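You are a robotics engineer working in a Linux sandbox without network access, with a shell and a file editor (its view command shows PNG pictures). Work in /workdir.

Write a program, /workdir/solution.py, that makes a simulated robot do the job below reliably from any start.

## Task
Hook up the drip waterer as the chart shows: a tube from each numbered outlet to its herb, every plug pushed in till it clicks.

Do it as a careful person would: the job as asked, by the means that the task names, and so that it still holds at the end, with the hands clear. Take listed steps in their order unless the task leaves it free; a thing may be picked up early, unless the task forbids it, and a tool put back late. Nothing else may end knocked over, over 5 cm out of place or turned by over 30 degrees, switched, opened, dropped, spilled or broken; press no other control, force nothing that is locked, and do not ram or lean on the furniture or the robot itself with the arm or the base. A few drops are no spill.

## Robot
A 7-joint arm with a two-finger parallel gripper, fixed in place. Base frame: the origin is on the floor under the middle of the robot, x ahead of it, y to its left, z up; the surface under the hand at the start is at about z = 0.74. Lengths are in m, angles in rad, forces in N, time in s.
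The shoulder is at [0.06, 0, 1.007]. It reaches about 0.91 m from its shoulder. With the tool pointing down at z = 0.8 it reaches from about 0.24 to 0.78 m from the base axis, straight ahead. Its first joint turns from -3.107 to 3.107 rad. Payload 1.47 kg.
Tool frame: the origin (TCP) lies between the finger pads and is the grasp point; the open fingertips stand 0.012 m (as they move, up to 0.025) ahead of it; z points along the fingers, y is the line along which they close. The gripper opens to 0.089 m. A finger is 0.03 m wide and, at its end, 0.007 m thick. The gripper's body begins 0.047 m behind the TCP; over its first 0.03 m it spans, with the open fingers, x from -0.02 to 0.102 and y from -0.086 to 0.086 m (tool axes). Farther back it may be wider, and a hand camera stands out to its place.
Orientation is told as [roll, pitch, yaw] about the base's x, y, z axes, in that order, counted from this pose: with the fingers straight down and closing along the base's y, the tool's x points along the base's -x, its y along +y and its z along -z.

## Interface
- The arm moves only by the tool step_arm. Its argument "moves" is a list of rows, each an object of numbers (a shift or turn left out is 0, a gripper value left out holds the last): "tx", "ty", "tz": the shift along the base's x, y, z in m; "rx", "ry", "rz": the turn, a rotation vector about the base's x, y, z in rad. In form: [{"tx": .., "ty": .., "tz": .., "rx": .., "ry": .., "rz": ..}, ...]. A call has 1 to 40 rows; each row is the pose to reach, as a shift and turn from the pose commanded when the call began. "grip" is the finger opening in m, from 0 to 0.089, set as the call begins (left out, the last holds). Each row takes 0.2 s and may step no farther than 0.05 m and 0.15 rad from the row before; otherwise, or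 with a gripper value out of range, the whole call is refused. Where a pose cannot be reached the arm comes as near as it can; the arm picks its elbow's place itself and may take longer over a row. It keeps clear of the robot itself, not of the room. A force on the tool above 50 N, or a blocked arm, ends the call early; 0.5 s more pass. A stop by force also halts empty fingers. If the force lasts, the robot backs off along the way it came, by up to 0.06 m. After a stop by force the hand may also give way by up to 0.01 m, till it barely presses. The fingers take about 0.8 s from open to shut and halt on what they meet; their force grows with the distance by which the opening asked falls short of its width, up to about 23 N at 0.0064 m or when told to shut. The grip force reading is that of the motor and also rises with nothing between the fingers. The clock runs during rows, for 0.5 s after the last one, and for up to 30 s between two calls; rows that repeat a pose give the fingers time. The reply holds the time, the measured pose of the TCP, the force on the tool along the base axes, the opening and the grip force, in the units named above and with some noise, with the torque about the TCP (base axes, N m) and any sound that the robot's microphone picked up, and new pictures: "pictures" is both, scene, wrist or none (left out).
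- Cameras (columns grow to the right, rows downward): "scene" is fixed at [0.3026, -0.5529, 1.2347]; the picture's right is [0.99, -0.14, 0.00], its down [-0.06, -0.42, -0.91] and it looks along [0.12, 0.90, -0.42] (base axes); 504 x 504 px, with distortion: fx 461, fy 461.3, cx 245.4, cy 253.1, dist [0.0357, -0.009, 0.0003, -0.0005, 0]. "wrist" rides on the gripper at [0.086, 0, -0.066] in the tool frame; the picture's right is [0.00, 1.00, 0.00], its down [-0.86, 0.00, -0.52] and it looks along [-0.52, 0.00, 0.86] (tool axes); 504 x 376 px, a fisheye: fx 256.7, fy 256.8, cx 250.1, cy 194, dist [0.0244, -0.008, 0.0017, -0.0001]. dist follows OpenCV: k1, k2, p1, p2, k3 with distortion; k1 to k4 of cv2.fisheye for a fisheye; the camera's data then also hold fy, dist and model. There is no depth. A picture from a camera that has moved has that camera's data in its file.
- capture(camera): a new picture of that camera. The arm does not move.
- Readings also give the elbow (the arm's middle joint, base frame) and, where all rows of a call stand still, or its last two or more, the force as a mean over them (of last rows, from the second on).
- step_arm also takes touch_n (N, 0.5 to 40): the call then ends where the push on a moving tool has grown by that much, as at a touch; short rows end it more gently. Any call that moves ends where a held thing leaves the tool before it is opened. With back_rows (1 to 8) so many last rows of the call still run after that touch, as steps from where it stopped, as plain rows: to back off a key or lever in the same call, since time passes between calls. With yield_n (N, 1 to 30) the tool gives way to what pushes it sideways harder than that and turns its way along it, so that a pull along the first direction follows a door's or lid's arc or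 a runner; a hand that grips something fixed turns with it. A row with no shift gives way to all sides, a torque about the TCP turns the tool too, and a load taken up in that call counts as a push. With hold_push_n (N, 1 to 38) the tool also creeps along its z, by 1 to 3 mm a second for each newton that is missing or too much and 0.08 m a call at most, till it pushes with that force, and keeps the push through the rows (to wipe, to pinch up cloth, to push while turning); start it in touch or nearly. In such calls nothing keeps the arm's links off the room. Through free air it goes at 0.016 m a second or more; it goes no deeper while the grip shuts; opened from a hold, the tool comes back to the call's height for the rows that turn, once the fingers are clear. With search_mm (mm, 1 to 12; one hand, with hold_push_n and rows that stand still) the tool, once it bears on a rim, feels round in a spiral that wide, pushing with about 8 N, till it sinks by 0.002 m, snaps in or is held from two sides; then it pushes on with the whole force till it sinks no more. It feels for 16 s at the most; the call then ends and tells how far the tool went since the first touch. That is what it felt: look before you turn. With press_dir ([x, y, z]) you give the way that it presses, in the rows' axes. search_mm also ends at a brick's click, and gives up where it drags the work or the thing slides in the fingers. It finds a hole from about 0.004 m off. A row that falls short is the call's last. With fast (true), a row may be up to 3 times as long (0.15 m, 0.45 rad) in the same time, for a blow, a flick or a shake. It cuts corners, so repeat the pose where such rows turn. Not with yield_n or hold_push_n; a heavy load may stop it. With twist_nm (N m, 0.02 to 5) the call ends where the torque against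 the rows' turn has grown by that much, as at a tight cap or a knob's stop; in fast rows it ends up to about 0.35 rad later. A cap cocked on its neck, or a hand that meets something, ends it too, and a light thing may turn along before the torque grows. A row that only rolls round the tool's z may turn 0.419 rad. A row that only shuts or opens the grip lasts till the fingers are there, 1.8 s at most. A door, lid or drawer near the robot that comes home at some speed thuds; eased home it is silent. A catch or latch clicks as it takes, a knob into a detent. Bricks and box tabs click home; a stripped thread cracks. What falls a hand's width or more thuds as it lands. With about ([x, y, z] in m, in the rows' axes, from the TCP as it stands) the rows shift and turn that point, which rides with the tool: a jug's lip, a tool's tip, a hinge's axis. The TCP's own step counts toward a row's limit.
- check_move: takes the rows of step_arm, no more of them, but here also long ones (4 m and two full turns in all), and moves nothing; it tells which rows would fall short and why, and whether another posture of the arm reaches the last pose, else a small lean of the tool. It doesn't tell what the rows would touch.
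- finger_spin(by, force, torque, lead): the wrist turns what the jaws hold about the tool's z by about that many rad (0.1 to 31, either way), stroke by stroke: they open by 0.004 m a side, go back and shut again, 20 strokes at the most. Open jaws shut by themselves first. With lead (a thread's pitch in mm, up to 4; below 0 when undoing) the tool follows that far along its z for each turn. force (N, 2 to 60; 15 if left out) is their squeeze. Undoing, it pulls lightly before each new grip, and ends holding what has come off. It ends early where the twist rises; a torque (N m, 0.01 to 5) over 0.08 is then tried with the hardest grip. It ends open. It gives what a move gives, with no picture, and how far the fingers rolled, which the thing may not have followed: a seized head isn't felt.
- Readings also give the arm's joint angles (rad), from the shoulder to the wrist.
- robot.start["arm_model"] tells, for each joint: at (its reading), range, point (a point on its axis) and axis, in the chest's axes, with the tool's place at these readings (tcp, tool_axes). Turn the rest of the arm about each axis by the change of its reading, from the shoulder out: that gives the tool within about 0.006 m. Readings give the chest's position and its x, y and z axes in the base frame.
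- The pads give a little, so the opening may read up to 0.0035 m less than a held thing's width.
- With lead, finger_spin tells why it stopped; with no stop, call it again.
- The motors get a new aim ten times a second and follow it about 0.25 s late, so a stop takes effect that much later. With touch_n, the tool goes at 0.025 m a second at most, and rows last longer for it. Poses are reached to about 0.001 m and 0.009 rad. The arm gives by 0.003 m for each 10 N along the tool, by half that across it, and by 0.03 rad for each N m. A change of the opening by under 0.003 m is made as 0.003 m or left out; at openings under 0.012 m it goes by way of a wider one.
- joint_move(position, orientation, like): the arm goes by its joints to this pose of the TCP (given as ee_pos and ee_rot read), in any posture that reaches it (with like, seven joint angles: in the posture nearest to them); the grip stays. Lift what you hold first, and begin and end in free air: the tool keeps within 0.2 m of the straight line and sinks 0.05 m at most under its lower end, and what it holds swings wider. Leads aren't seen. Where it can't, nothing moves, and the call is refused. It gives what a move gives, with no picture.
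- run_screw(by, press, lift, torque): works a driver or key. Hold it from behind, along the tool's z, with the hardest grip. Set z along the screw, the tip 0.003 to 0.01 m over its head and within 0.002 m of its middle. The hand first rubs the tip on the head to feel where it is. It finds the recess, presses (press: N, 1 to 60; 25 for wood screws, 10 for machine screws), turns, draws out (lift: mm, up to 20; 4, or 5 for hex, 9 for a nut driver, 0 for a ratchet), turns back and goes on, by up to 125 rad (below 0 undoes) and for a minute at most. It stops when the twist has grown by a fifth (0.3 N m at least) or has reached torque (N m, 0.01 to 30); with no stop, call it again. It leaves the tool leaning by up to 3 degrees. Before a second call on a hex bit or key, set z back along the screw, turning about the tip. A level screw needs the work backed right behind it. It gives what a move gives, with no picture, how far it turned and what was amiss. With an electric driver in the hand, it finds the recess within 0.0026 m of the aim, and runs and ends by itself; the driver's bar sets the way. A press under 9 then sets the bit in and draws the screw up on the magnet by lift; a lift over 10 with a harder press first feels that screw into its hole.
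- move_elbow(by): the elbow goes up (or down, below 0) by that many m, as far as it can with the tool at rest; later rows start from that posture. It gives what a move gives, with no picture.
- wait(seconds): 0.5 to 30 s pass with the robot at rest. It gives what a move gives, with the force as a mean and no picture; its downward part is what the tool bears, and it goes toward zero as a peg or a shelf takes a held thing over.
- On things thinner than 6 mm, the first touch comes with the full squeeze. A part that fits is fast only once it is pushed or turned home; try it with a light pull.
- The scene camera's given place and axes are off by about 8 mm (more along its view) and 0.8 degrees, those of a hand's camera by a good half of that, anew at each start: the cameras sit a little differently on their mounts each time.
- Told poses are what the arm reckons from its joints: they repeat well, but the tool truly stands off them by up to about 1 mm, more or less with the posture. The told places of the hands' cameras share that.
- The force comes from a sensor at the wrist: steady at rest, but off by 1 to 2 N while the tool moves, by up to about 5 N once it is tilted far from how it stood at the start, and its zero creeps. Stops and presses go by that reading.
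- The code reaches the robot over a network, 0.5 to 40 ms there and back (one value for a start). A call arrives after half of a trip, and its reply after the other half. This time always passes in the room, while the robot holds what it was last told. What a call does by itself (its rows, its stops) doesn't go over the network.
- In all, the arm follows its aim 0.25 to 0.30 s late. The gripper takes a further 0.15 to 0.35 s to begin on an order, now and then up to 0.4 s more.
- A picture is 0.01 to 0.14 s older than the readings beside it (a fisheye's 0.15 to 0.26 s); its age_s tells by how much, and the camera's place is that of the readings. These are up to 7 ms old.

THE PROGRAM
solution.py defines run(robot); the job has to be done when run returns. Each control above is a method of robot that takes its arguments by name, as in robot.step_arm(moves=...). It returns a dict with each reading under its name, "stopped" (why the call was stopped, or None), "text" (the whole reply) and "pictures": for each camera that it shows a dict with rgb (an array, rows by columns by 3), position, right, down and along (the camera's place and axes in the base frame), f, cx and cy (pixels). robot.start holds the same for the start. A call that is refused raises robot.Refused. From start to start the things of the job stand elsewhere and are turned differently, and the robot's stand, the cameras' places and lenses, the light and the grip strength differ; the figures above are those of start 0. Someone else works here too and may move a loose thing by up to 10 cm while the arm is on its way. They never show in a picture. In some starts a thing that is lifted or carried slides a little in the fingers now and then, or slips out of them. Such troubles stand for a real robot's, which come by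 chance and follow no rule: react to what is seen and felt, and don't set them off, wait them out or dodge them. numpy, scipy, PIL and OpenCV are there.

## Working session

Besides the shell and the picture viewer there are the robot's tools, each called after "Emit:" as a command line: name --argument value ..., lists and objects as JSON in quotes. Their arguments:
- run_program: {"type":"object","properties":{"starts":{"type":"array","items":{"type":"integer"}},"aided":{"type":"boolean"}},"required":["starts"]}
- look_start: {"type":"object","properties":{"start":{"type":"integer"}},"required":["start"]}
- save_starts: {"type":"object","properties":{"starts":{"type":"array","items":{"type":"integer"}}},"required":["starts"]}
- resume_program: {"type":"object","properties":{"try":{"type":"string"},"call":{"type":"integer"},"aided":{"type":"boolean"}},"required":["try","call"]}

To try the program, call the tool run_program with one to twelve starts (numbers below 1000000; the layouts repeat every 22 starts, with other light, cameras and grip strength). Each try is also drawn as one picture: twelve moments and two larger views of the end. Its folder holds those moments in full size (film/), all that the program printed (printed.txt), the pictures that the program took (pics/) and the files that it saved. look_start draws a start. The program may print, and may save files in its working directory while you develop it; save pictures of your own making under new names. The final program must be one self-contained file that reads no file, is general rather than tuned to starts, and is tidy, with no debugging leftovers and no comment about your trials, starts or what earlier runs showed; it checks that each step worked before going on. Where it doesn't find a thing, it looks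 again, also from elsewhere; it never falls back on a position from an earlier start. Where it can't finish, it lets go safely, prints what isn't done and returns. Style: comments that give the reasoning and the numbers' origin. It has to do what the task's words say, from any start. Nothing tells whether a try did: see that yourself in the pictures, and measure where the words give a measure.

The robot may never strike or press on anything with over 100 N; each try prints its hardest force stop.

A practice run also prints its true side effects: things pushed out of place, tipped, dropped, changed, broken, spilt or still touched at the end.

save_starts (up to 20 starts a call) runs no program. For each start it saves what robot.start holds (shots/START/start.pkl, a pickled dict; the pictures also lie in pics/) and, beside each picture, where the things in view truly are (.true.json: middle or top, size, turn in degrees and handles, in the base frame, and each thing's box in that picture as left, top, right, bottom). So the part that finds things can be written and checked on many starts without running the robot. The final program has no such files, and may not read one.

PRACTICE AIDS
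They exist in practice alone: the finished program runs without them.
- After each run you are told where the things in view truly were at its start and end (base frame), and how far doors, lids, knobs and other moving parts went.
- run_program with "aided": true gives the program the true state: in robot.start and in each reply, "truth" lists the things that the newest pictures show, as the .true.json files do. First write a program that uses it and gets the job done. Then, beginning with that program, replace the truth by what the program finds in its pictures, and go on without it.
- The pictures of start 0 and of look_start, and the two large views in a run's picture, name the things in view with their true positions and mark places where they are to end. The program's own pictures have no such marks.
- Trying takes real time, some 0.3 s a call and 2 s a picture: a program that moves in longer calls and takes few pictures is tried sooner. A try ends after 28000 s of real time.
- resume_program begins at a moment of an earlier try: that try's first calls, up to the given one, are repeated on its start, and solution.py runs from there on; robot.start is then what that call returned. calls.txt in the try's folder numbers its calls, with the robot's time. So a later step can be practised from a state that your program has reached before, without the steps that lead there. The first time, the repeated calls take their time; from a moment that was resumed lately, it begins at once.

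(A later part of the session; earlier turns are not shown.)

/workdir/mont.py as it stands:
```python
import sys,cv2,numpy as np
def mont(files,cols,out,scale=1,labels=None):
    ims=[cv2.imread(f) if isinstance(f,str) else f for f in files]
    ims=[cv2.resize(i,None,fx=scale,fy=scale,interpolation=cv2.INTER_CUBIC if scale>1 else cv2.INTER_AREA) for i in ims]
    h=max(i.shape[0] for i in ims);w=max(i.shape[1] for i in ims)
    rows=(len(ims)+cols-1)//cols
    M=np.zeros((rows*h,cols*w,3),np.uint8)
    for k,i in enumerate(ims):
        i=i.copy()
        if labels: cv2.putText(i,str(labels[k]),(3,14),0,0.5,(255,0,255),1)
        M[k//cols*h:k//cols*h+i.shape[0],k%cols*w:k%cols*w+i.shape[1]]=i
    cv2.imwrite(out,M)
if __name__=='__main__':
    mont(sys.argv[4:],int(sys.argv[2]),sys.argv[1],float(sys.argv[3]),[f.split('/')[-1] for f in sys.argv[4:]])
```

```bash
cd /workdir; python3 -c "
import pickle,json,numpy as np
for s in list(range(26))+[44,45]:
    d=pickle.load(open(f'shots/{s}/start.pkl','rb'))
    th={}
    for c in ('scene','wrist'):
        for t in json.load(open(f'shots/{s}/pics/000_{c}.true.json'))['things']:
            th[(t['name'],tuple(t['centre']))]=t
    w=[t for t in th.values() if t['name']=='drip waterer']
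    w=(w[0]['centre'],w[0]['yaw'],w[0]['foot_top_z']) if w else None
    P=np.array([t['centre'] for t in th.values() if t['name']=='tube plug'])
    r=np.linalg.norm(P[:,:2]-[.06,0],axis=1)
    print(s,d['ee_pos'],d['ee_rot'],'W',w,len(P),P.min(0),P.max(0),np.round([r.min(),r.max()],2), set(t['name'] for t in th.values())-{'tube plug','drip tube','drip waterer'}, d['chest position'][2],d['pictures']['wrist']['f'])
"
```

```text
0 [0.3612, 0.393, 1.0977] [0.0, 0.0, 0.0] W ([0.578, 0.358, 0.816], -86.0, [0.74, 0.892]) 10 [ 0.237 -0.079  0.747] [0.415 0.731 0.747] [0.22 0.76] set() 1.007 256.7
1 [0.2425, 0.4529, 1.0829] [0.0, 0.0, 0.0] W None 10 [ 0.27  -0.141  0.747] [0.415 0.619 0.747] [0.22 0.68] {'short herb box'} 1.0068 256.7
2 [0.2034, 0.2936, 1.09] [-0.002, 0.0, 0.001] W None 10 [ 0.284 -0.161  0.747] [0.481 0.639 0.747] [0.24 0.72] set() 1.0069 256.7
3 [0.3979, 0.3161, 1.1488] [0.002, 0.0, 0.002] W ([0.559, 0.297, 0.816], -91.0, [0.74, 0.892]) 10 [ 0.222 -0.162  0.747] [0.414 0.645 0.749] [0.24 0.72] set() 1.007 256.7
4 [0.441, -0.1181, 1.09] [0.0, 0.0, 0.001] W None 10 [ 0.373 -0.202  0.747] [0.566 0.59  0.748] [0.31 0.76] {'long herb box'} 1.0069 256.7
5 [0.2338, 0.328, 1.1559] [0.0, 0.0, 0.0] W None 10 [ 0.306 -0.136  0.747] [0.461 0.686 0.748] [0.27 0.77] set() 1.007 256.7
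6 [0.2169, 0.4347, 1.1318] [0.0, 0.0, 0.002] W None 10 [ 0.252 -0.114  0.747] [0.438 0.643 0.748] [0.22 0.7 ] set() 1.007 256.7
7 [0.3688, 0.3861, 1.1084] [0.0, 0.0, 0.0] W None 10 [ 0.342 -0.169  0.747] [0.512 0.598 0.747] [0.3  0.72] set() 1.0069 256.7
8 [0.4704, 0.0473, 1.0611] [0.0, 0.0, 0.0] W None 10 [ 0.282 -0.223  0.747] [0.489 0.635 0.748] [0.28 0.72] {'long herb box'} 1.0069 256.7
9 [0.1037, -0.4771, 1.1045] [0.0, 0.0, -0.002] W None 10 [-0.117 -0.383  0.747] [ 0.57  -0.201  0.753] [0.29 0.62] {'long herb box'} 1.007 256.7
10 [0.4458, 0.2415, 1.088] [0.0, 0.0, 0.002] W ([0.672, 0.25, 0.816], -90.0, [0.74, 0.892]) 10 [ 0.338 -0.188  0.747] [0.545 0.605 0.747] [0.3  0.73] set() 1.007 256.7
11 [0.3745, -0.1177, 1.134] [-0.002, 0.0, 0.0] W None 10 [ 0.386 -0.138  0.747] [0.579 0.534 0.748] [0.34 0.7 ] set() 1.007 256.7
12 [0.1671, 0.3481, 1.1222] [0.0, 0.0, 0.001] W None 10 [ 0.335 -0.209  0.747] [0.547 0.61  0.747] [0.28 0.74] set() 1.007 256.7
13 [0.39, -0.0657, 1.1118] [-0.004, -0.002, 0.0] W None 10 [ 0.335 -0.181  0.747] [0.516 0.642 0.748] [0.32 0.74] {'long herb box'} 1.0069 256.7
14 [0.4028, -0.0809, 1.0945] [-0.003, 0.0, 0.002] W None 10 [ 0.227 -0.17   0.73 ] [0.521 0.6   0.748] [0.18 0.71] {'long herb box'} 1.0071 256.7
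15 [0.4255, 0.0244, 1.1145] [0.0, 0.0, 0.002] W None 10 [ 0.294 -0.053  0.747] [0.507 0.771 0.748] [0.26 0.84] {'long herb box'} 1.0071 256.7
16 [0.3098, -0.3784, 1.0784] [0.0, 0.0, 0.0] W ([0.357, -0.488, 0.816], -174.0, [0.74, 0.892]) 10 [-0.061 -0.423  0.747] [ 0.747 -0.16   0.747] [0.19 0.75] set() 1.0072 256.7
17 [0.3742, -0.2725, 1.1601] [0.0, 0.0, 0.0] W ([0.399, -0.52, 0.816], -175.0, [0.74, 0.892]) 10 [-0.022 -0.404  0.747] [ 0.784 -0.189  0.748] [0.24 0.8 ] set() 1.0069 256.7
18 [0.1255, 0.4423, 1.1469] [0.0, 0.0, 0.0] W None 10 [ 0.293 -0.118  0.747] [0.535 0.627 0.748] [0.26 0.72] set() 1.0069 256.7
19 [0.2469, -0.3799, 1.1528] [0.0, 0.0, 0.0] W ([0.349, -0.537, 0.816], -180.0, [0.74, 0.892]) 10 [-0.092 -0.354  0.747] [ 0.651 -0.191  0.747] [0.22 0.64] set() 1.0069 256.7
20 [0.2008, 0.3818, 1.1621] [-0.001, 0.0, 0.0] W None 10 [ 0.33  -0.091  0.747] [0.519 0.694 0.758] [0.31 0.83] set() 1.007 256.7
21 [0.396, 0.0228, 1.1268] [0.0, 0.0, 0.002] W None 10 [ 0.255 -0.111  0.747] [0.451 0.62  0.75 ] [0.21 0.68] {'long herb box'} 1.0068 256.7
22 [0.3932, 0.064, 1.1391] [0.0, 0.0, 0.002] W None 10 [ 0.237 -0.079  0.747] [0.415 0.731 0.747] [0.22 0.76] {'long herb box'} 1.0071 256.7
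23 [0.4508, 0.1585, 1.1488] [0.0, 0.0, 0.002] W ([0.561, 0.293, 0.816], -89.0, [0.74, 0.892]) 10 [ 0.27  -0.141  0.747] [0.415 0.62  0.747] [0.22 0.68] set() 1.0069 256.7
24 [0.3904, 0.1334, 1.0874] [0.004, 0.002, 0.005] W None 10 [ 0.284 -0.161  0.747] [0.481 0.639 0.747] [0.24 0.72] {'long herb box'} 1.007 256.7
25 [0.3171, 0.3514, 1.1404] [0.0, -0.002, 0.002] W ([0.559, 0.297, 0.816], -91.0, [0.74, 0.892]) 10 [ 0.222 -0.162  0.747] [0.414 0.645 0.749] [0.24 0.72] set() 1.0071 256.7
44 [0.4133, -0.0241, 1.0683] [0.0, 0.0, 0.0] W None 10 [ 0.237 -0.079  0.747] [0.415 0.731 0.747] [0.22 0.76] {'long herb box'} 1.007 256.7
45 [0.3691, -0.02, 1.0853] [0.0, 0.0, 0.0] W None 10 [ 0.27  -0.141  0.747] [0.415 0.62  0.747] [0.22 0.68] {'long herb box'} 1.0069 256.7
```

Emit:
look_start --start 4

```text
clock: 0.0
ee_pos: [0.441, -0.1181, 1.09]
ee_rot: [0.0, 0.0, 0.001]
wrist_force: [0.0, 0.0, 0.0]
moment: [0.0, 0.0, 0.0]
opening: 0.089
finger_force: 0.0
joint angles: [-0.59, -0.278, 0.244, 1.965, 0.066, 1.445, 2.779]
elbow: [0.0409, 0.0279, 1.3028]
chest position: [0.0001, 0.0001, 1.0069]
chest axes: [[1.0, 0.0004, 0.0], [-0.0004, 1.0, 0.0], [0.0, 0.0, 1.0]]
pictures: runs/003_start4/pics/000_scene.png, runs/003_start4/pics/000_wrist.png
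```

```bash
cd /workdir; python3 -c "
import json
for s in [1,4,9,14]:
    for c in ('scene','wrist'):
        for t in json.load(open(f'shots/{s}/pics/000_{c}.true.json'))['things']:
            if 'box' in t['name'] or s==14 and c=='scene': print(s,t)
"
```

```text
1 {'name': 'short herb box', 'centre': [0.543, 0.559, 0.826], 'size': [0.245, 0.154, 0.171], 'yaw': -76.0, 'tilt': 0, 'foot_top_z': [0.74, 0.911], 'box': [39, 282, 159, 436]}
1 {'name': 'short herb box', 'centre': [0.543, 0.559, 0.826], 'size': [0.245, 0.154, 0.171], 'yaw': -76.0, 'tilt': 0, 'foot_top_z': [0.74, 0.911], 'box': [239, 216, 361, 324]}
4 {'name': 'long herb box', 'centre': [0.683, -0.064, 0.826], 'size': [0.34, 0.154, 0.172], 'yaw': -92.0, 'tilt': 0, 'foot_top_z': [0.74, 0.912], 'box': [192, 150, 310, 256]}
4 {'name': 'long herb box', 'centre': [0.683, -0.064, 0.826], 'size': [0.34, 0.154, 0.172], 'yaw': -92.0, 'tilt': 0, 'foot_top_z': [0.74, 0.912], 'box': [178, 202, 376, 309]}
9 {'name': 'long herb box', 'centre': [0.001, -0.513, 0.826], 'size': [0.34, 0.154, 0.172], 'yaw': -173.0, 'tilt': 0, 'foot_top_z': [0.74, 0.912], 'box': [170, 86, 273, 234]}
9 {'name': 'long herb box', 'centre': [0.001, -0.513, 0.826], 'size': [0.34, 0.154, 0.172], 'yaw': -173.0, 'tilt': 0, 'foot_top_z': [0.74, 0.912], 'box': [92, -92, 289, 169]}
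14 {'name': 'drip tube', 'centre': [0.354, 0.122, 0.746], 'corners': [[0.333, -0.148, 0.747], [0.333, -0.148, 0.747], [0.453, 0.372, 0.747], [0.453, 0.372, 0.747]], 'top_z': 0.751, 'box': [181, 238, 329, 336]}
14 {'name': 'tube plug', 'centre': [0.467, 0.389, 0.747], 'size': [0.015, 0.015, 0.047], 'yaw': -38.0, 'tilt': 90, 'foot_top_z': [0.738, 0.756], 'box': [156, 333, 182, 345]}
14 {'name': 'tube plug', 'centre': [0.335, -0.17, 0.747], 'size': [0.015, 0.015, 0.047], 'yaw': -175.0, 'tilt': 90, 'foot_top_z': [0.738, 0.756], 'box': [325, 231, 333, 240]}
14 {'name': 'drip tube', 'centre': [0.313, 0.209, 0.746], 'corners': [[0.238, -0.044, 0.736], [0.238, -0.044, 0.736], [0.3, 0.48, 0.747], [0.3, 0.48, 0.747]], 'top_z': 0.752, 'box': [221, 268, 351, 401]}
14 {'name': 'tube plug', 'centre': [0.298, 0.501, 0.747], 'size': [0.015, 0.015, 0.047], 'yaw': 7.0, 'tilt': 90, 'foot_top_z': [0.738, 0.756], 'box': [209, 400, 224, 425]}
14 {'name': 'tube plug', 'centre': [0.227, -0.062, 0.73], 'size': [0.015, 0.015, 0.047], 'yaw': 151.0, 'tilt': 74, 'foot_top_z': [0.715, 0.745], 'box': [350, 265, 364, 272]}
14 {'name': 'drip tube', 'centre': [0.363, 0.24, 0.743], 'corners': [[0.364, 0.517, 0.747], [0.363, -0.037, 0.747], [0.363, -0.037, 0.747], [0.364, 0.517, 0.747]], 'top_z': 0.747, 'box': [175, 254, 303, 404]}
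14 {'name': 'tube plug', 'centre': [0.364, 0.539, 0.747], 'size': [0.015, 0.015, 0.047], 'yaw': 0.0, 'tilt': 90, 'foot_top_z': [0.74, 0.755], 'box': [156, 402, 177, 426]}
14 {'name': 'tube plug', 'centre': [0.363, -0.058, 0.747], 'size': [0.015, 0.015, 0.047], 'yaw': -180.0, 'tilt': 90, 'foot_top_z': [0.74, 0.755], 'box': [300, 246, 309, 256]}
14 {'name': 'drip tube', 'centre': [0.501, 0.31, 0.746], 'corners': [[0.443, 0.579, 0.747], [0.523, 0.037, 0.747], [0.523, 0.037, 0.747], [0.443, 0.579, 0.747]], 'top_z': 0.75, 'box': [109, 251, 232, 413]}
14 {'name': 'tube plug', 'centre': [0.438, 0.6, 0.747], 'size': [0.015, 0.015, 0.047], 'yaw': -167.0, 'tilt': 90, 'foot_top_z': [0.737, 0.758], 'box': [92, 412, 112, 439]}
14 {'name': 'tube plug', 'centre': [0.521, 0.016, 0.747], 'size': [0.015, 0.015, 0.047], 'yaw': -5.0, 'tilt': 90, 'foot_top_z': [0.737, 0.758], 'box': [232, 244, 242, 254]}
14 {'name': 'drip tube', 'centre': [0.524, 0.139, 0.745], 'corners': [[0.513, 0.414, 0.747], [0.5, -0.135, 0.747], [0.5, -0.135, 0.747], [0.513, 0.414, 0.747]], 'top_z': 0.75, 'box': [141, 228, 269, 338]}
14 {'name': 'tube plug', 'centre': [0.512, 0.436, 0.747], 'size': [0.015, 0.015, 0.047], 'yaw': -175.0, 'tilt': 90, 'foot_top_z': [0.738, 0.757], 'box': [125, 337, 143, 355]}
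14 {'name': 'tube plug', 'centre': [0.495, -0.155, 0.748], 'size': [0.015, 0.015, 0.047], 'yaw': -35.0, 'tilt': 95, 'foot_top_z': [0.738, 0.759], 'box': [267, 221, 279, 229]}
14 {'name': 'long herb box', 'centre': [0.647, -0.052, 0.826], 'size': [0.34, 0.154, 0.172], 'yaw': -88.0, 'tilt': 0, 'foot_top_z': [0.74, 0.912], 'box': [153, 161, 251, 256]}
14 {'name': 'long herb box', 'centre': [0.647, -0.052, 0.826], 'size': [0.34, 0.154, 0.172], 'yaw': -88.0, 'tilt': 0, 'foot_top_z': [0.74, 0.912], 'box': [166, 202, 363, 308]}
```

```bash
cd /workdir; ls runs runs/*/*; python3 mont.py v/a.png 2 2 runs/003_start4/pics/000_scene.png shots/4/pics/000_scene.png
```

```text
runs:
003_start4

runs/003_start4/pics:
000_scene.json
000_scene.png
000_wrist.json
000_wrist.png
```

View /workdir/v/a.png

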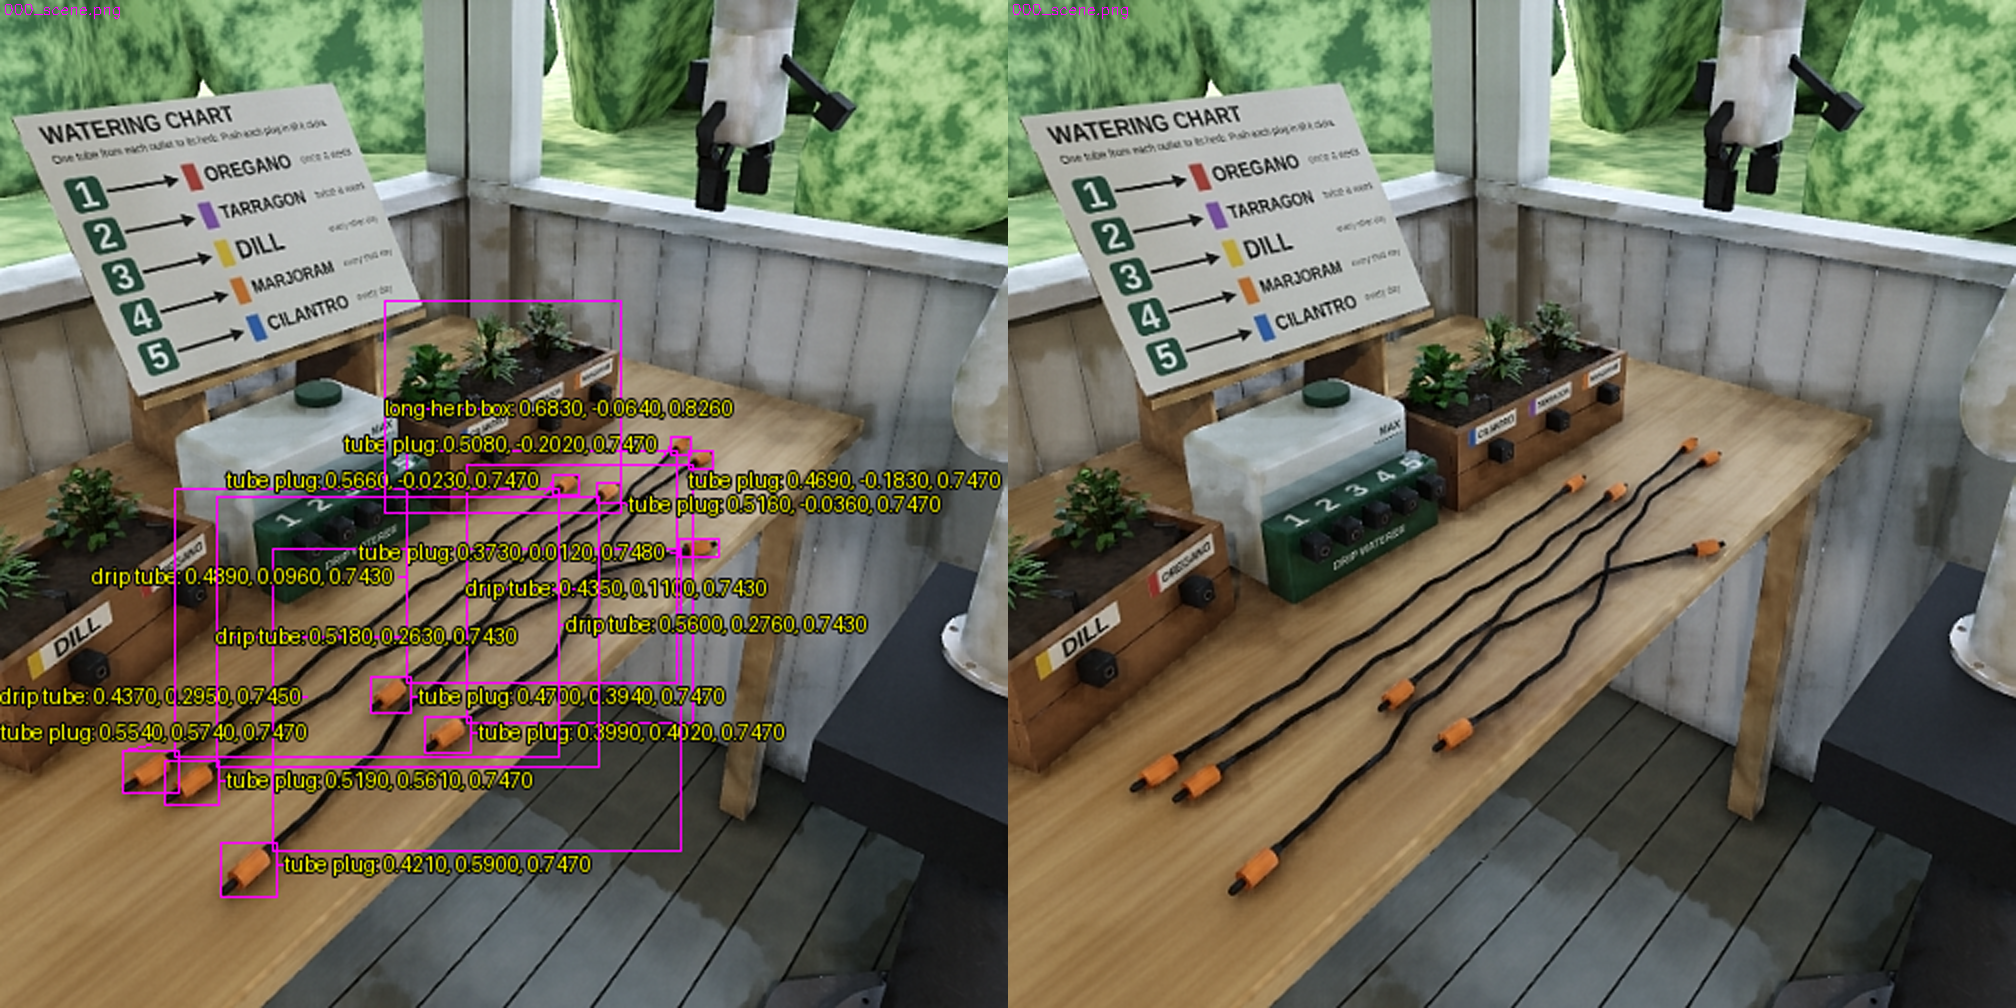

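```bash
cd /workdir; cat > solution.py <<'E'
import numpy as np, pickle, os, sys
from scipy.spatial.transform import Rotation as Rot
R0=np.diag([-1.,1,-1])
def rot(r): return Rot.from_euler('xyz',r['ee_rot']).as_matrix()@R0
def ori(yaw,tilt):
    return Rot.from_euler('z',yaw,degrees=True).as_matrix()@Rot.from_euler('y',-tilt,degrees=True).as_matrix()@R0
class A:
    def __init__(s,robot):
        s.robot=robot; s.r=robot.start
    def go(s,p,R,**k):
        p0=np.array(s.r['ee_pos']); Rr=rot(s.r)
        d=np.array(p)-p0; w=Rot.from_matrix(R@Rr.T).as_rotvec()
        n=int(max(1,np.ceil(max(np.linalg.norm(d)/.045,np.linalg.norm(w)/.14))))
        rows=[dict(zip(('tx','ty','tz','rx','ry','rz'),map(float,np.r_[d,w]*(i+1)/n))) for i in range(n)]
        s.r=s.robot.step_arm(moves=rows,**k); print(s.r['text']); return s.r
    def jm(s,p,R,like=None):
        e=Rot.from_matrix(R@R0).as_euler('xyz')
        k={} if like is None else dict(like=like)
        s.r=s.robot.joint_move(position=list(map(float,p)),orientation=list(map(float,e)),**k); print(s.r['text'])
def run(robot):
    print(os.getcwd(),os.listdir('.'),os.path.exists('/workdir/mont.py'),sys.version)
    a=A(robot)
    a.go([.42,.36,.86],ori(0,20),pictures='both',grip=0.025)
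    a.go([.44,.36,.84],ori(0,0),pictures='both')
    a.go([.41,.52,.85],ori(0,10),pictures='both')
    a.go([.38,.58,.79],ori(0,0),pictures='both')
    a.go([.38,.40,1.0],ori(0,0))
    print(robot.check_move(moves=[dict(rz=1.57)]))
    print(robot.check_move(moves=[dict(rz=-1.57),dict(rz=-3.14)]))
    a.go([.38,.40,1.0],ori(-90,0))
    a.go([.38,.40,1.0],ori(-180,0),pictures='both')
    a.go([.40,.36,.9],ori(-180,-45),pictures='both')
    a.go([.44,.36,.82],ori(-180,-45),pictures='both')
    a.go([.40,.36,.95],ori(-180,-70),pictures='both')
    a.go([.45,.3,1.05],ori(-180,-90),pictures='both')
    a.go([.35,.1,.9],ori(-180,-45))
    a.go([.42,.05,.82],ori(-180,-45),pictures='both')
E
```

```text
(no output)
```

Emit:
run_program --starts '[0]' --aided true

```text
start 0: the program ran to its end; ended at 24 s after 15 calls; force stops 0; side effects: none; picture: runs/004_start0/film.png
truly, at the start (base frame, m): drip tube middle [0.283, 0.233, 0.743]; tube plug middle [0.245, 0.529, 0.747], turned 9.0 degrees; tube plug middle [0.302, -0.064, 0.747], turned -176.0 degrees; drip tube middle [0.259, 0.435, 0.745]; tube plug middle [0.278, 0.731, 0.747], turned 3.0 degrees; tube plug middle [0.237, 0.138, 0.747], turned -180.0 degrees; drip tube middle [0.327, 0.364, 0.743]; tube plug middle [0.343, 0.662, 0.747], turned -3.0 degrees; tube plug middle [0.312, 0.066, 0.747], turned 177.0 degrees; drip tube middle [0.374, 0.219, 0.743]; tube plug middle [0.357, 0.517, 0.747], turned 3.0 degrees; tube plug middle [0.391, -0.079, 0.747], turned -176.0 degrees; drip tube middle [0.405, 0.284, 0.743]; tube plug middle [0.394, 0.582, 0.747], turned 2.0 degrees; tube plug middle [0.415, -0.015, 0.747], turned -177.0 degrees; drip waterer middle [0.578, 0.358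, 0.816], turned -86.0 degrees
truly, at the end (base frame, m): drip tube middle [0.283, 0.233, 0.743]; tube plug middle [0.302, -0.064, 0.747], turned -176.0 degrees; drip tube middle [0.259, 0.435, 0.745]; tube plug middle [0.237, 0.138, 0.747], turned -180.0 degrees; drip tube middle [0.327, 0.364, 0.743]; tube plug middle [0.343, 0.662, 0.747], turned -3.0 degrees; tube plug middle [0.312, 0.066, 0.747], turned 177.0 degrees; drip tube middle [0.374, 0.219, 0.743]; tube plug middle [0.391, -0.079, 0.747], turned -176.0 degrees; drip tube middle [0.405, 0.284, 0.743]; tube plug middle [0.394, 0.582, 0.747], turned 2.0 degrees; tube plug middle [0.415, -0.015, 0.747], turned -177.0 degrees; long herb box middle [0.542, 0.033, 0.826], turned -97.0 degrees; drip waterer middle [0.578, 0.358, 0.816], turned -86.0 degrees; watering chart middle [0.817, 0.272, 0.946], turned -90.0 degrees
0.787, -3.142]
wrist_force: [-1.3, 0.0, 1.5]
moment: [-0.01, -0.03, 0.0]
opening: 0.0252
finger_force: 0.1
joint angles: [0.915, 0.024, 0.082, 2.381, -1.265, 0.675, 2.014]
elbow: [0.0932, 0.0502, 1.299]
joints allow a turn about the tool's z of: [1.047, -5.061]
chest position: [-0.0002, 0.0001, 1.007]
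chest axes: [[1.0, 0.0, 0.0], [0.0, 1.0, 0.0], [0.0, 0.0, 1.0]]
clock: 18.5
ee_pos: [0.4404, 0.361, 0.8216]
ee_rot: [0.003, 0.79, -3.14]
wrist_force: [-1.8, -0.1, 1.1]
moment: [0.02, -0.06, 0.02]
opening: 0.0252
finger_force: 0.0
joint angles: [0.965, 0.286, -0.066, 2.276, -1.527, 0.576, 2.257]
elbow: [0.138, 0.107, 1.273]
joints allow a turn about the tool's z of: [0.698, -5.236]
chest position: [-0.0002, 0.0001, 1.007]
chest axes: [[1.0, 0.0, 0.0], [0.0, 1.0, 0.0], [0.0, 0.0, 1.0]]
clock: 19.9
ee_pos: [0.3997, 0.3584, 0.9485]
ee_rot: [-0.014, 1.217, 3.133]
wrist_force: [-2.3, -0.3, 1.9]
moment: [0.0, 0.17, 0.05]
opening: 0.0252
finger_force: 0.0
joint angles: [1.124, 0.0, 0.051, 2.447, -1.641, 1.045, 2.398]
elbow: [0.0799, 0.048, 1.3]
joints allow a turn about the tool's z of: [0.524, -5.411]
chest position: [-0.0002, 0.0001, 1.007]
chest axes: [[1.0, 0.0, 0.0], [0.0, 1.0, 0.0], [0.0, 0.0, 1.0]]
clock: 21.1
ee_pos: [0.4491, 0.2999, 1.0501]
ee_rot: [0.693, 1.567, -2.448]
wrist_force: [-3.2, 0.7, 3.3]
moment: [0.0, 0.49, -0.11]
opening: 0.0252
finger_force: 0.1
joint angles: [1.037, -0.187, 0.017, 2.569, -1.957, 1.218, 2.447]
elbow: [0.058, -0.0019, 1.3049]
joints allow a turn about the tool's z of: [0.524, -5.411]
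chest position: [-0.0002, 0.0001, 1.007]
chest axes: [[1.0, 0.0, 0.0], [0.0, 1.0, 0.0], [0.0, 0.0, 1.0]]
clock: 23.1
ee_pos: [0.3514, 0.1011, 0.8999]
ee_rot: [0.002, 0.791, 3.138]
wrist_force: [-1.7, 0.0, 0.7]
moment: [0.0, -0.1, 0.01]
opening: 0.0252
finger_force: 0.1
joint angles: [0.885, -1.082, -0.618, 3.164, -1.574, 0.759, 1.52]
elbow: [-0.068, -0.2037, 1.182]
joints allow a turn about the tool's z of: [1.396, -4.538]
chest position: [-0.0002, 0.0001, 1.007]
chest axes: [[1.0, 0.0, 0.0], [0.0, 1.0, 0.0], [0.0, 0.0, 1.0]]
clock: 24.4
ee_pos: [0.4194, 0.0495, 0.82]
ee_rot: [0.002, 0.784, -3.138]
wrist_force: [-0.9, -0.2, 1.2]
moment: [0.03, 0.03, 0.02]
opening: 0.0252
finger_force: 0.0
joint angles: [1.222, -0.613, -1.326, 2.902, -2.412, 0.578, 2.021]
elbow: [0.0542, -0.1659, 1.2539]
joints allow a turn about the tool's z of: [2.094, -6.283]
chest position: [-0.0001, 0.0001, 1.007]
chest axes: [[1.0, 0.0, 0.0], [0.0, 1.0, 0.0], [0.0, 0.0, 1.0]]
```

```bash
cd /workdir; ls runs/004_start0 runs/004_start0/pics; head -5 runs/004_start0/printed.txt; grep -n "falls\|short\|reach" runs/004_start0/printed.txt | cut -c1-900; cat runs/004_start0/calls.txt | cut -c1-150; python3 mont.py v/a.png 3 1.33 $(ls runs/004_start0/pics/*wrist.png | tail -n 10 | head -9)
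```

```text
runs/004_start0:
calls.txt
film
film.png
pics
printed.txt
solution.py

runs/004_start0/pics:
000_scene.json
000_scene.png
000_wrist.json
000_wrist.png
001_scene.json
001_scene.png
001_wrist.json
001_wrist.png
002_scene.json
002_scene.png
002_wrist.json
002_wrist.png
003_scene.json
003_scene.png
003_wrist.json
003_wrist.png
004_scene.json
004_scene.png
004_wrist.json
004_wrist.png
010_scene.json
010_scene.png
010_wrist.json
010_wrist.png
011_scene.json
011_scene.png
011_wrist.json
011_wrist.png
012_scene.json
012_scene.png
012_wrist.json
012_wrist.png
013_scene.json
013_scene.png
013_wrist.json
013_wrist.png
014_scene.json
014_scene.png
014_wrist.json
014_wrist.png
016_scene.json
016_scene.png
016_wrist.json
016_wrist.png
/workdir/runs/004_start0 ['.link', 'solution.py', 'printed.txt', 'pics'] True 3.13.15 (main, Aug  5 2026, 12:25:43) [GCC 15.3.0]
clock: 1.8
ee_pos: [0.4197, 0.3605, 0.8605]
ee_rot: [-0.005, -0.346, 0.007]
wrist_force: [-0.2, -0.1, 0.5]
62:{'stopped': None, 'text': 'every row is in reach', 'every row is in reach': '', 'truth': [{'name': 'drip tube', 'centre': [0.283, 0.233, 0.743], 'corners': [[0.248, 0.507, 0.747], [0.301, -0.043, 0.747], [0.301, -0.043, 0.747], [0.248, 0.507, 0.747]], 'top_z': 0.747}, {'name': 'tube plug', 'centre': [0.245, 0.529, 0.747], 'size': [0.015, 0.015, 0.047], 'yaw': 9.0, 'tilt': 90, 'foot_top_z': [0.74, 0.755]}, {'name': 'tube plug', 'centre': [0.302, -0.064, 0.747], 'size': [0.015, 0.015, 0.047], 'yaw': -176.0, 'tilt': 90, 'foot_top_z': [0.74, 0.755]}, {'name': 'drip tube', 'centre': [0.259, 0.435, 0.745], 'corners': [[0.237, 0.159, 0.747], [0.237, 0.159, 0.747], [0.279, 0.71, 0.747], [0.279, 0.71, 0.747]], 'top_z': 0.749}, {'name': 'tube plug', 'centre': [0.278, 0.731, 0.747], 'size': [0.015, 0.015, 0.047], 'yaw':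 3.0, 'tilt': 90, 'foot_top_z': [0.738, 0.756]}, {'name': 'tube plug', 'centr
63:{'stopped': None, 'text': 'every row is in reach', 'every row is in reach': '', 'truth': [{'name': 'drip tube', 'centre': [0.283, 0.233, 0.743], 'corners': [[0.248, 0.507, 0.747], [0.301, -0.043, 0.747], [0.301, -0.043, 0.747], [0.248, 0.507, 0.747]], 'top_z': 0.747}, {'name': 'tube plug', 'centre': [0.245, 0.529, 0.747], 'size': [0.015, 0.015, 0.047], 'yaw': 9.0, 'tilt': 90, 'foot_top_z': [0.74, 0.755]}, {'name': 'tube plug', 'centre': [0.302, -0.064, 0.747], 'size': [0.015, 0.015, 0.047], 'yaw': -176.0, 'tilt': 90, 'foot_top_z': [0.74, 0.755]}, {'name': 'drip tube', 'centre': [0.259, 0.435, 0.745], 'corners': [[0.237, 0.159, 0.747], [0.237, 0.159, 0.747], [0.279, 0.71, 0.747], [0.279, 0.71, 0.747]], 'top_z': 0.749}, {'name': 'tube plug', 'centre': [0.278, 0.731, 0.747], 'size': [0.015, 0.015, 0.047], 'yaw': 3.0, 'tilt': 90, 'foot_top_z': [0.738, 0.756]}, {'name': 'tube plug', 'centr
1 1.8 s step_arm
2 2.9 s step_arm
3 5.1 s step_arm
4 7.0 s step_arm
5 9.8 s step_arm
6 9.8 s check_move
7 9.8 s check_move
8 12.8 s step_arm
9 15.7 s step_arm
10 17.5 s step_arm
11 18.5 s step_arm
12 19.9 s step_arm
13 21.1 s step_arm
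14 23.1 s step_arm
15 24.4 s step_arm
```

View /workdir/v/a.png

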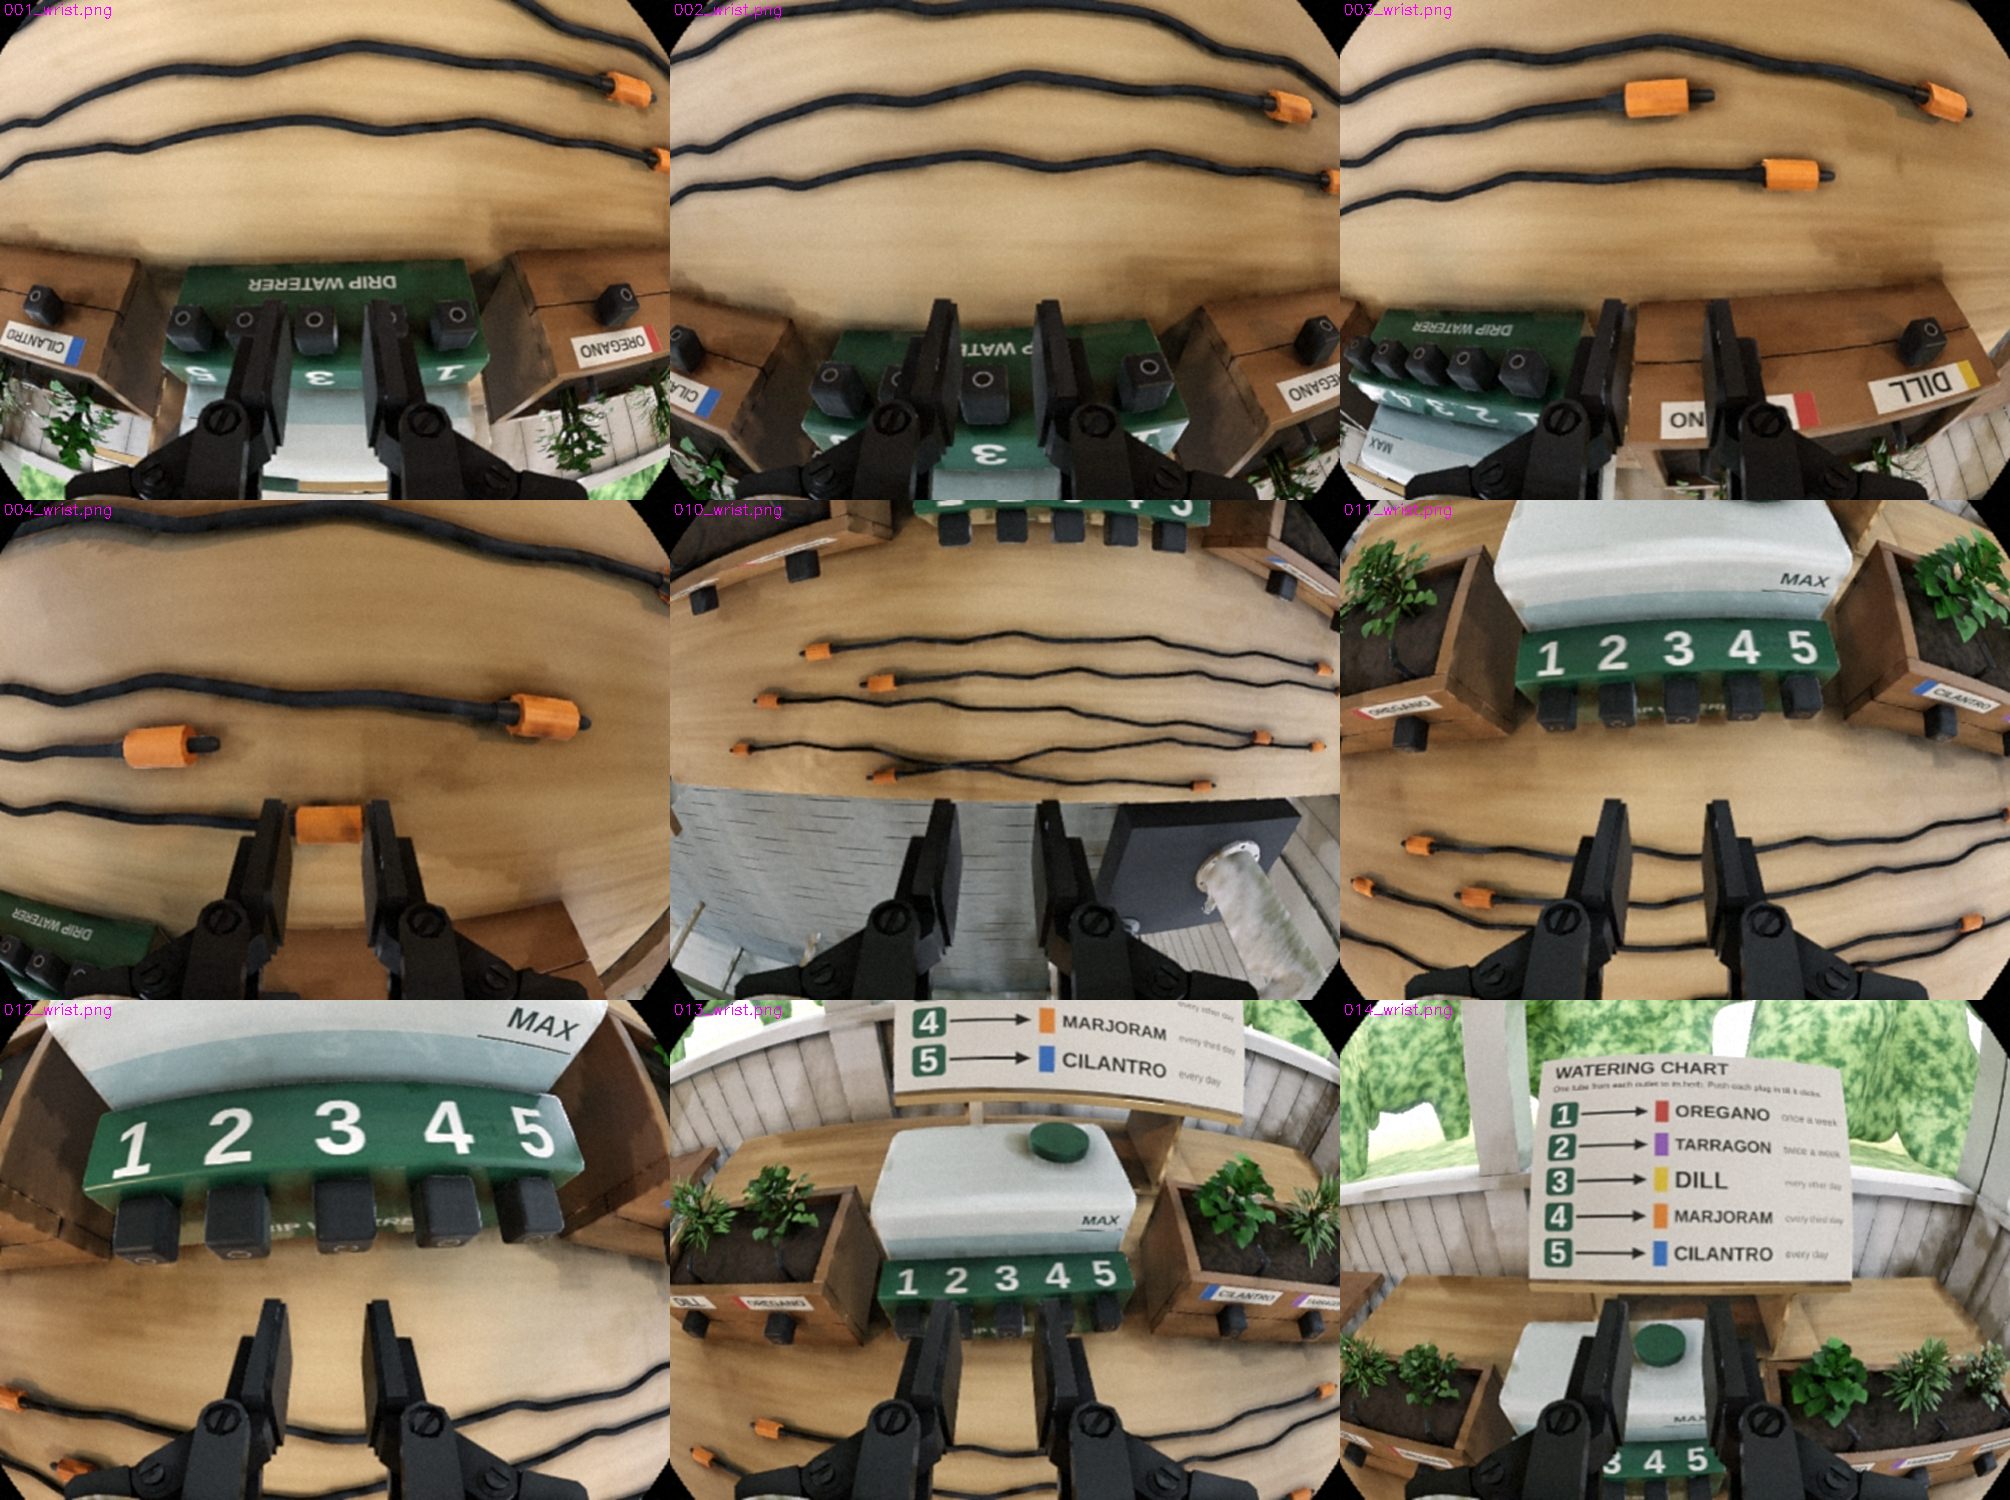

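```bash
cd /workdir; python3 -c "
from mont import *
P='runs/004_start0/pics/'
def c(f,x,y,w,h,s): return cv2.resize(cv2.imread(P+f)[y:y+h,x:x+w],None,fx=s,fy=s,interpolation=cv2.INTER_CUBIC)
g=lambda i:(255*(i/255.)**.6).astype(np.uint8)
mont([g(c('002_wrist.png',200,240,180,100,5)),g(c('004_wrist.png',60,150,180,100,5)),g(c('012_wrist.png',160,110,180,100,5)),g(c('003_wrist.png',170,30,180,100,5)),c('002_scene.png',130,100,300,167,3),c('012_scene.png',100,110,300,167,3)],2,'v/a.png')
"; grep -A1 "joint angles" runs/004_start0/printed.txt | grep joint; grep "ee_pos\|ee_rot" runs/004_start0/printed.txt | paste - -
```

```text
joint angles: [0.862, 0.159, -0.014, 2.251, -0.503, 0.557, -1.89]
joint angles: [0.682, 0.333, 0.08, 2.0, -0.038, 0.806, -2.353]
joint angles: [0.977, 0.583, 0.052, 1.607, -0.227, 0.874, -1.977]
joint angles: [0.998, 0.867, 0.103, 1.274, -0.096, 1.007, -2.025]
joint angles: [0.77, 0.124, 0.133, 1.801, -0.017, 1.218, -2.236]
joint angles: [0.82, 0.127, 0.082, 1.792, -0.01, 1.225, -0.663]
joint angles: [0.871, 0.126, 0.03, 1.794, -0.007, 1.227, 0.899]
joint angles: [0.915, 0.024, 0.082, 2.381, -1.265, 0.675, 2.014]
joint angles: [0.965, 0.286, -0.066, 2.276, -1.527, 0.576, 2.257]
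joint angles: [1.124, 0.0, 0.051, 2.447, -1.641, 1.045, 2.398]
joint angles: [1.037, -0.187, 0.017, 2.569, -1.957, 1.218, 2.447]
joint angles: [0.885, -1.082, -0.618, 3.164, -1.574, 0.759, 1.52]
joint angles: [1.222, -0.613, -1.326, 2.902, -2.412, 0.578, 2.021]
ee_pos: [0.4197, 0.3605, 0.8605]	ee_rot: [-0.005, -0.346, 0.007]
ee_pos: [0.4398, 0.3598, 0.8396]	ee_rot: [0.002, -0.003, -0.004]
ee_pos: [0.4108, 0.5194, 0.8499]	ee_rot: [0.002, -0.171, -0.007]
ee_pos: [0.3796, 0.5803, 0.7907]	ee_rot: [-0.003, -0.002, 0.002]
ee_pos: [0.3801, 0.3999, 0.9989]	ee_rot: [0.0, 0.0, 0.001]
ee_pos: [0.3802, 0.4007, 1.0002]	ee_rot: [-0.002, -0.002, -1.574]
ee_pos: [0.3793, 0.3998, 0.9997]	ee_rot: [0.005, -0.002, -3.138]
ee_pos: [0.4005, 0.36, 0.8999]	ee_rot: [0.0, 0.787, -3.142]
ee_pos: [0.4404, 0.361, 0.8216]	ee_rot: [0.003, 0.79, -3.14]
ee_pos: [0.3997, 0.3584, 0.9485]	ee_rot: [-0.014, 1.217, 3.133]
ee_pos: [0.4491, 0.2999, 1.0501]	ee_rot: [0.693, 1.567, -2.448]
ee_pos: [0.3514, 0.1011, 0.8999]	ee_rot: [0.002, 0.791, 3.138]
ee_pos: [0.4194, 0.0495, 0.82]	ee_rot: [0.002, 0.784, -3.138]
```

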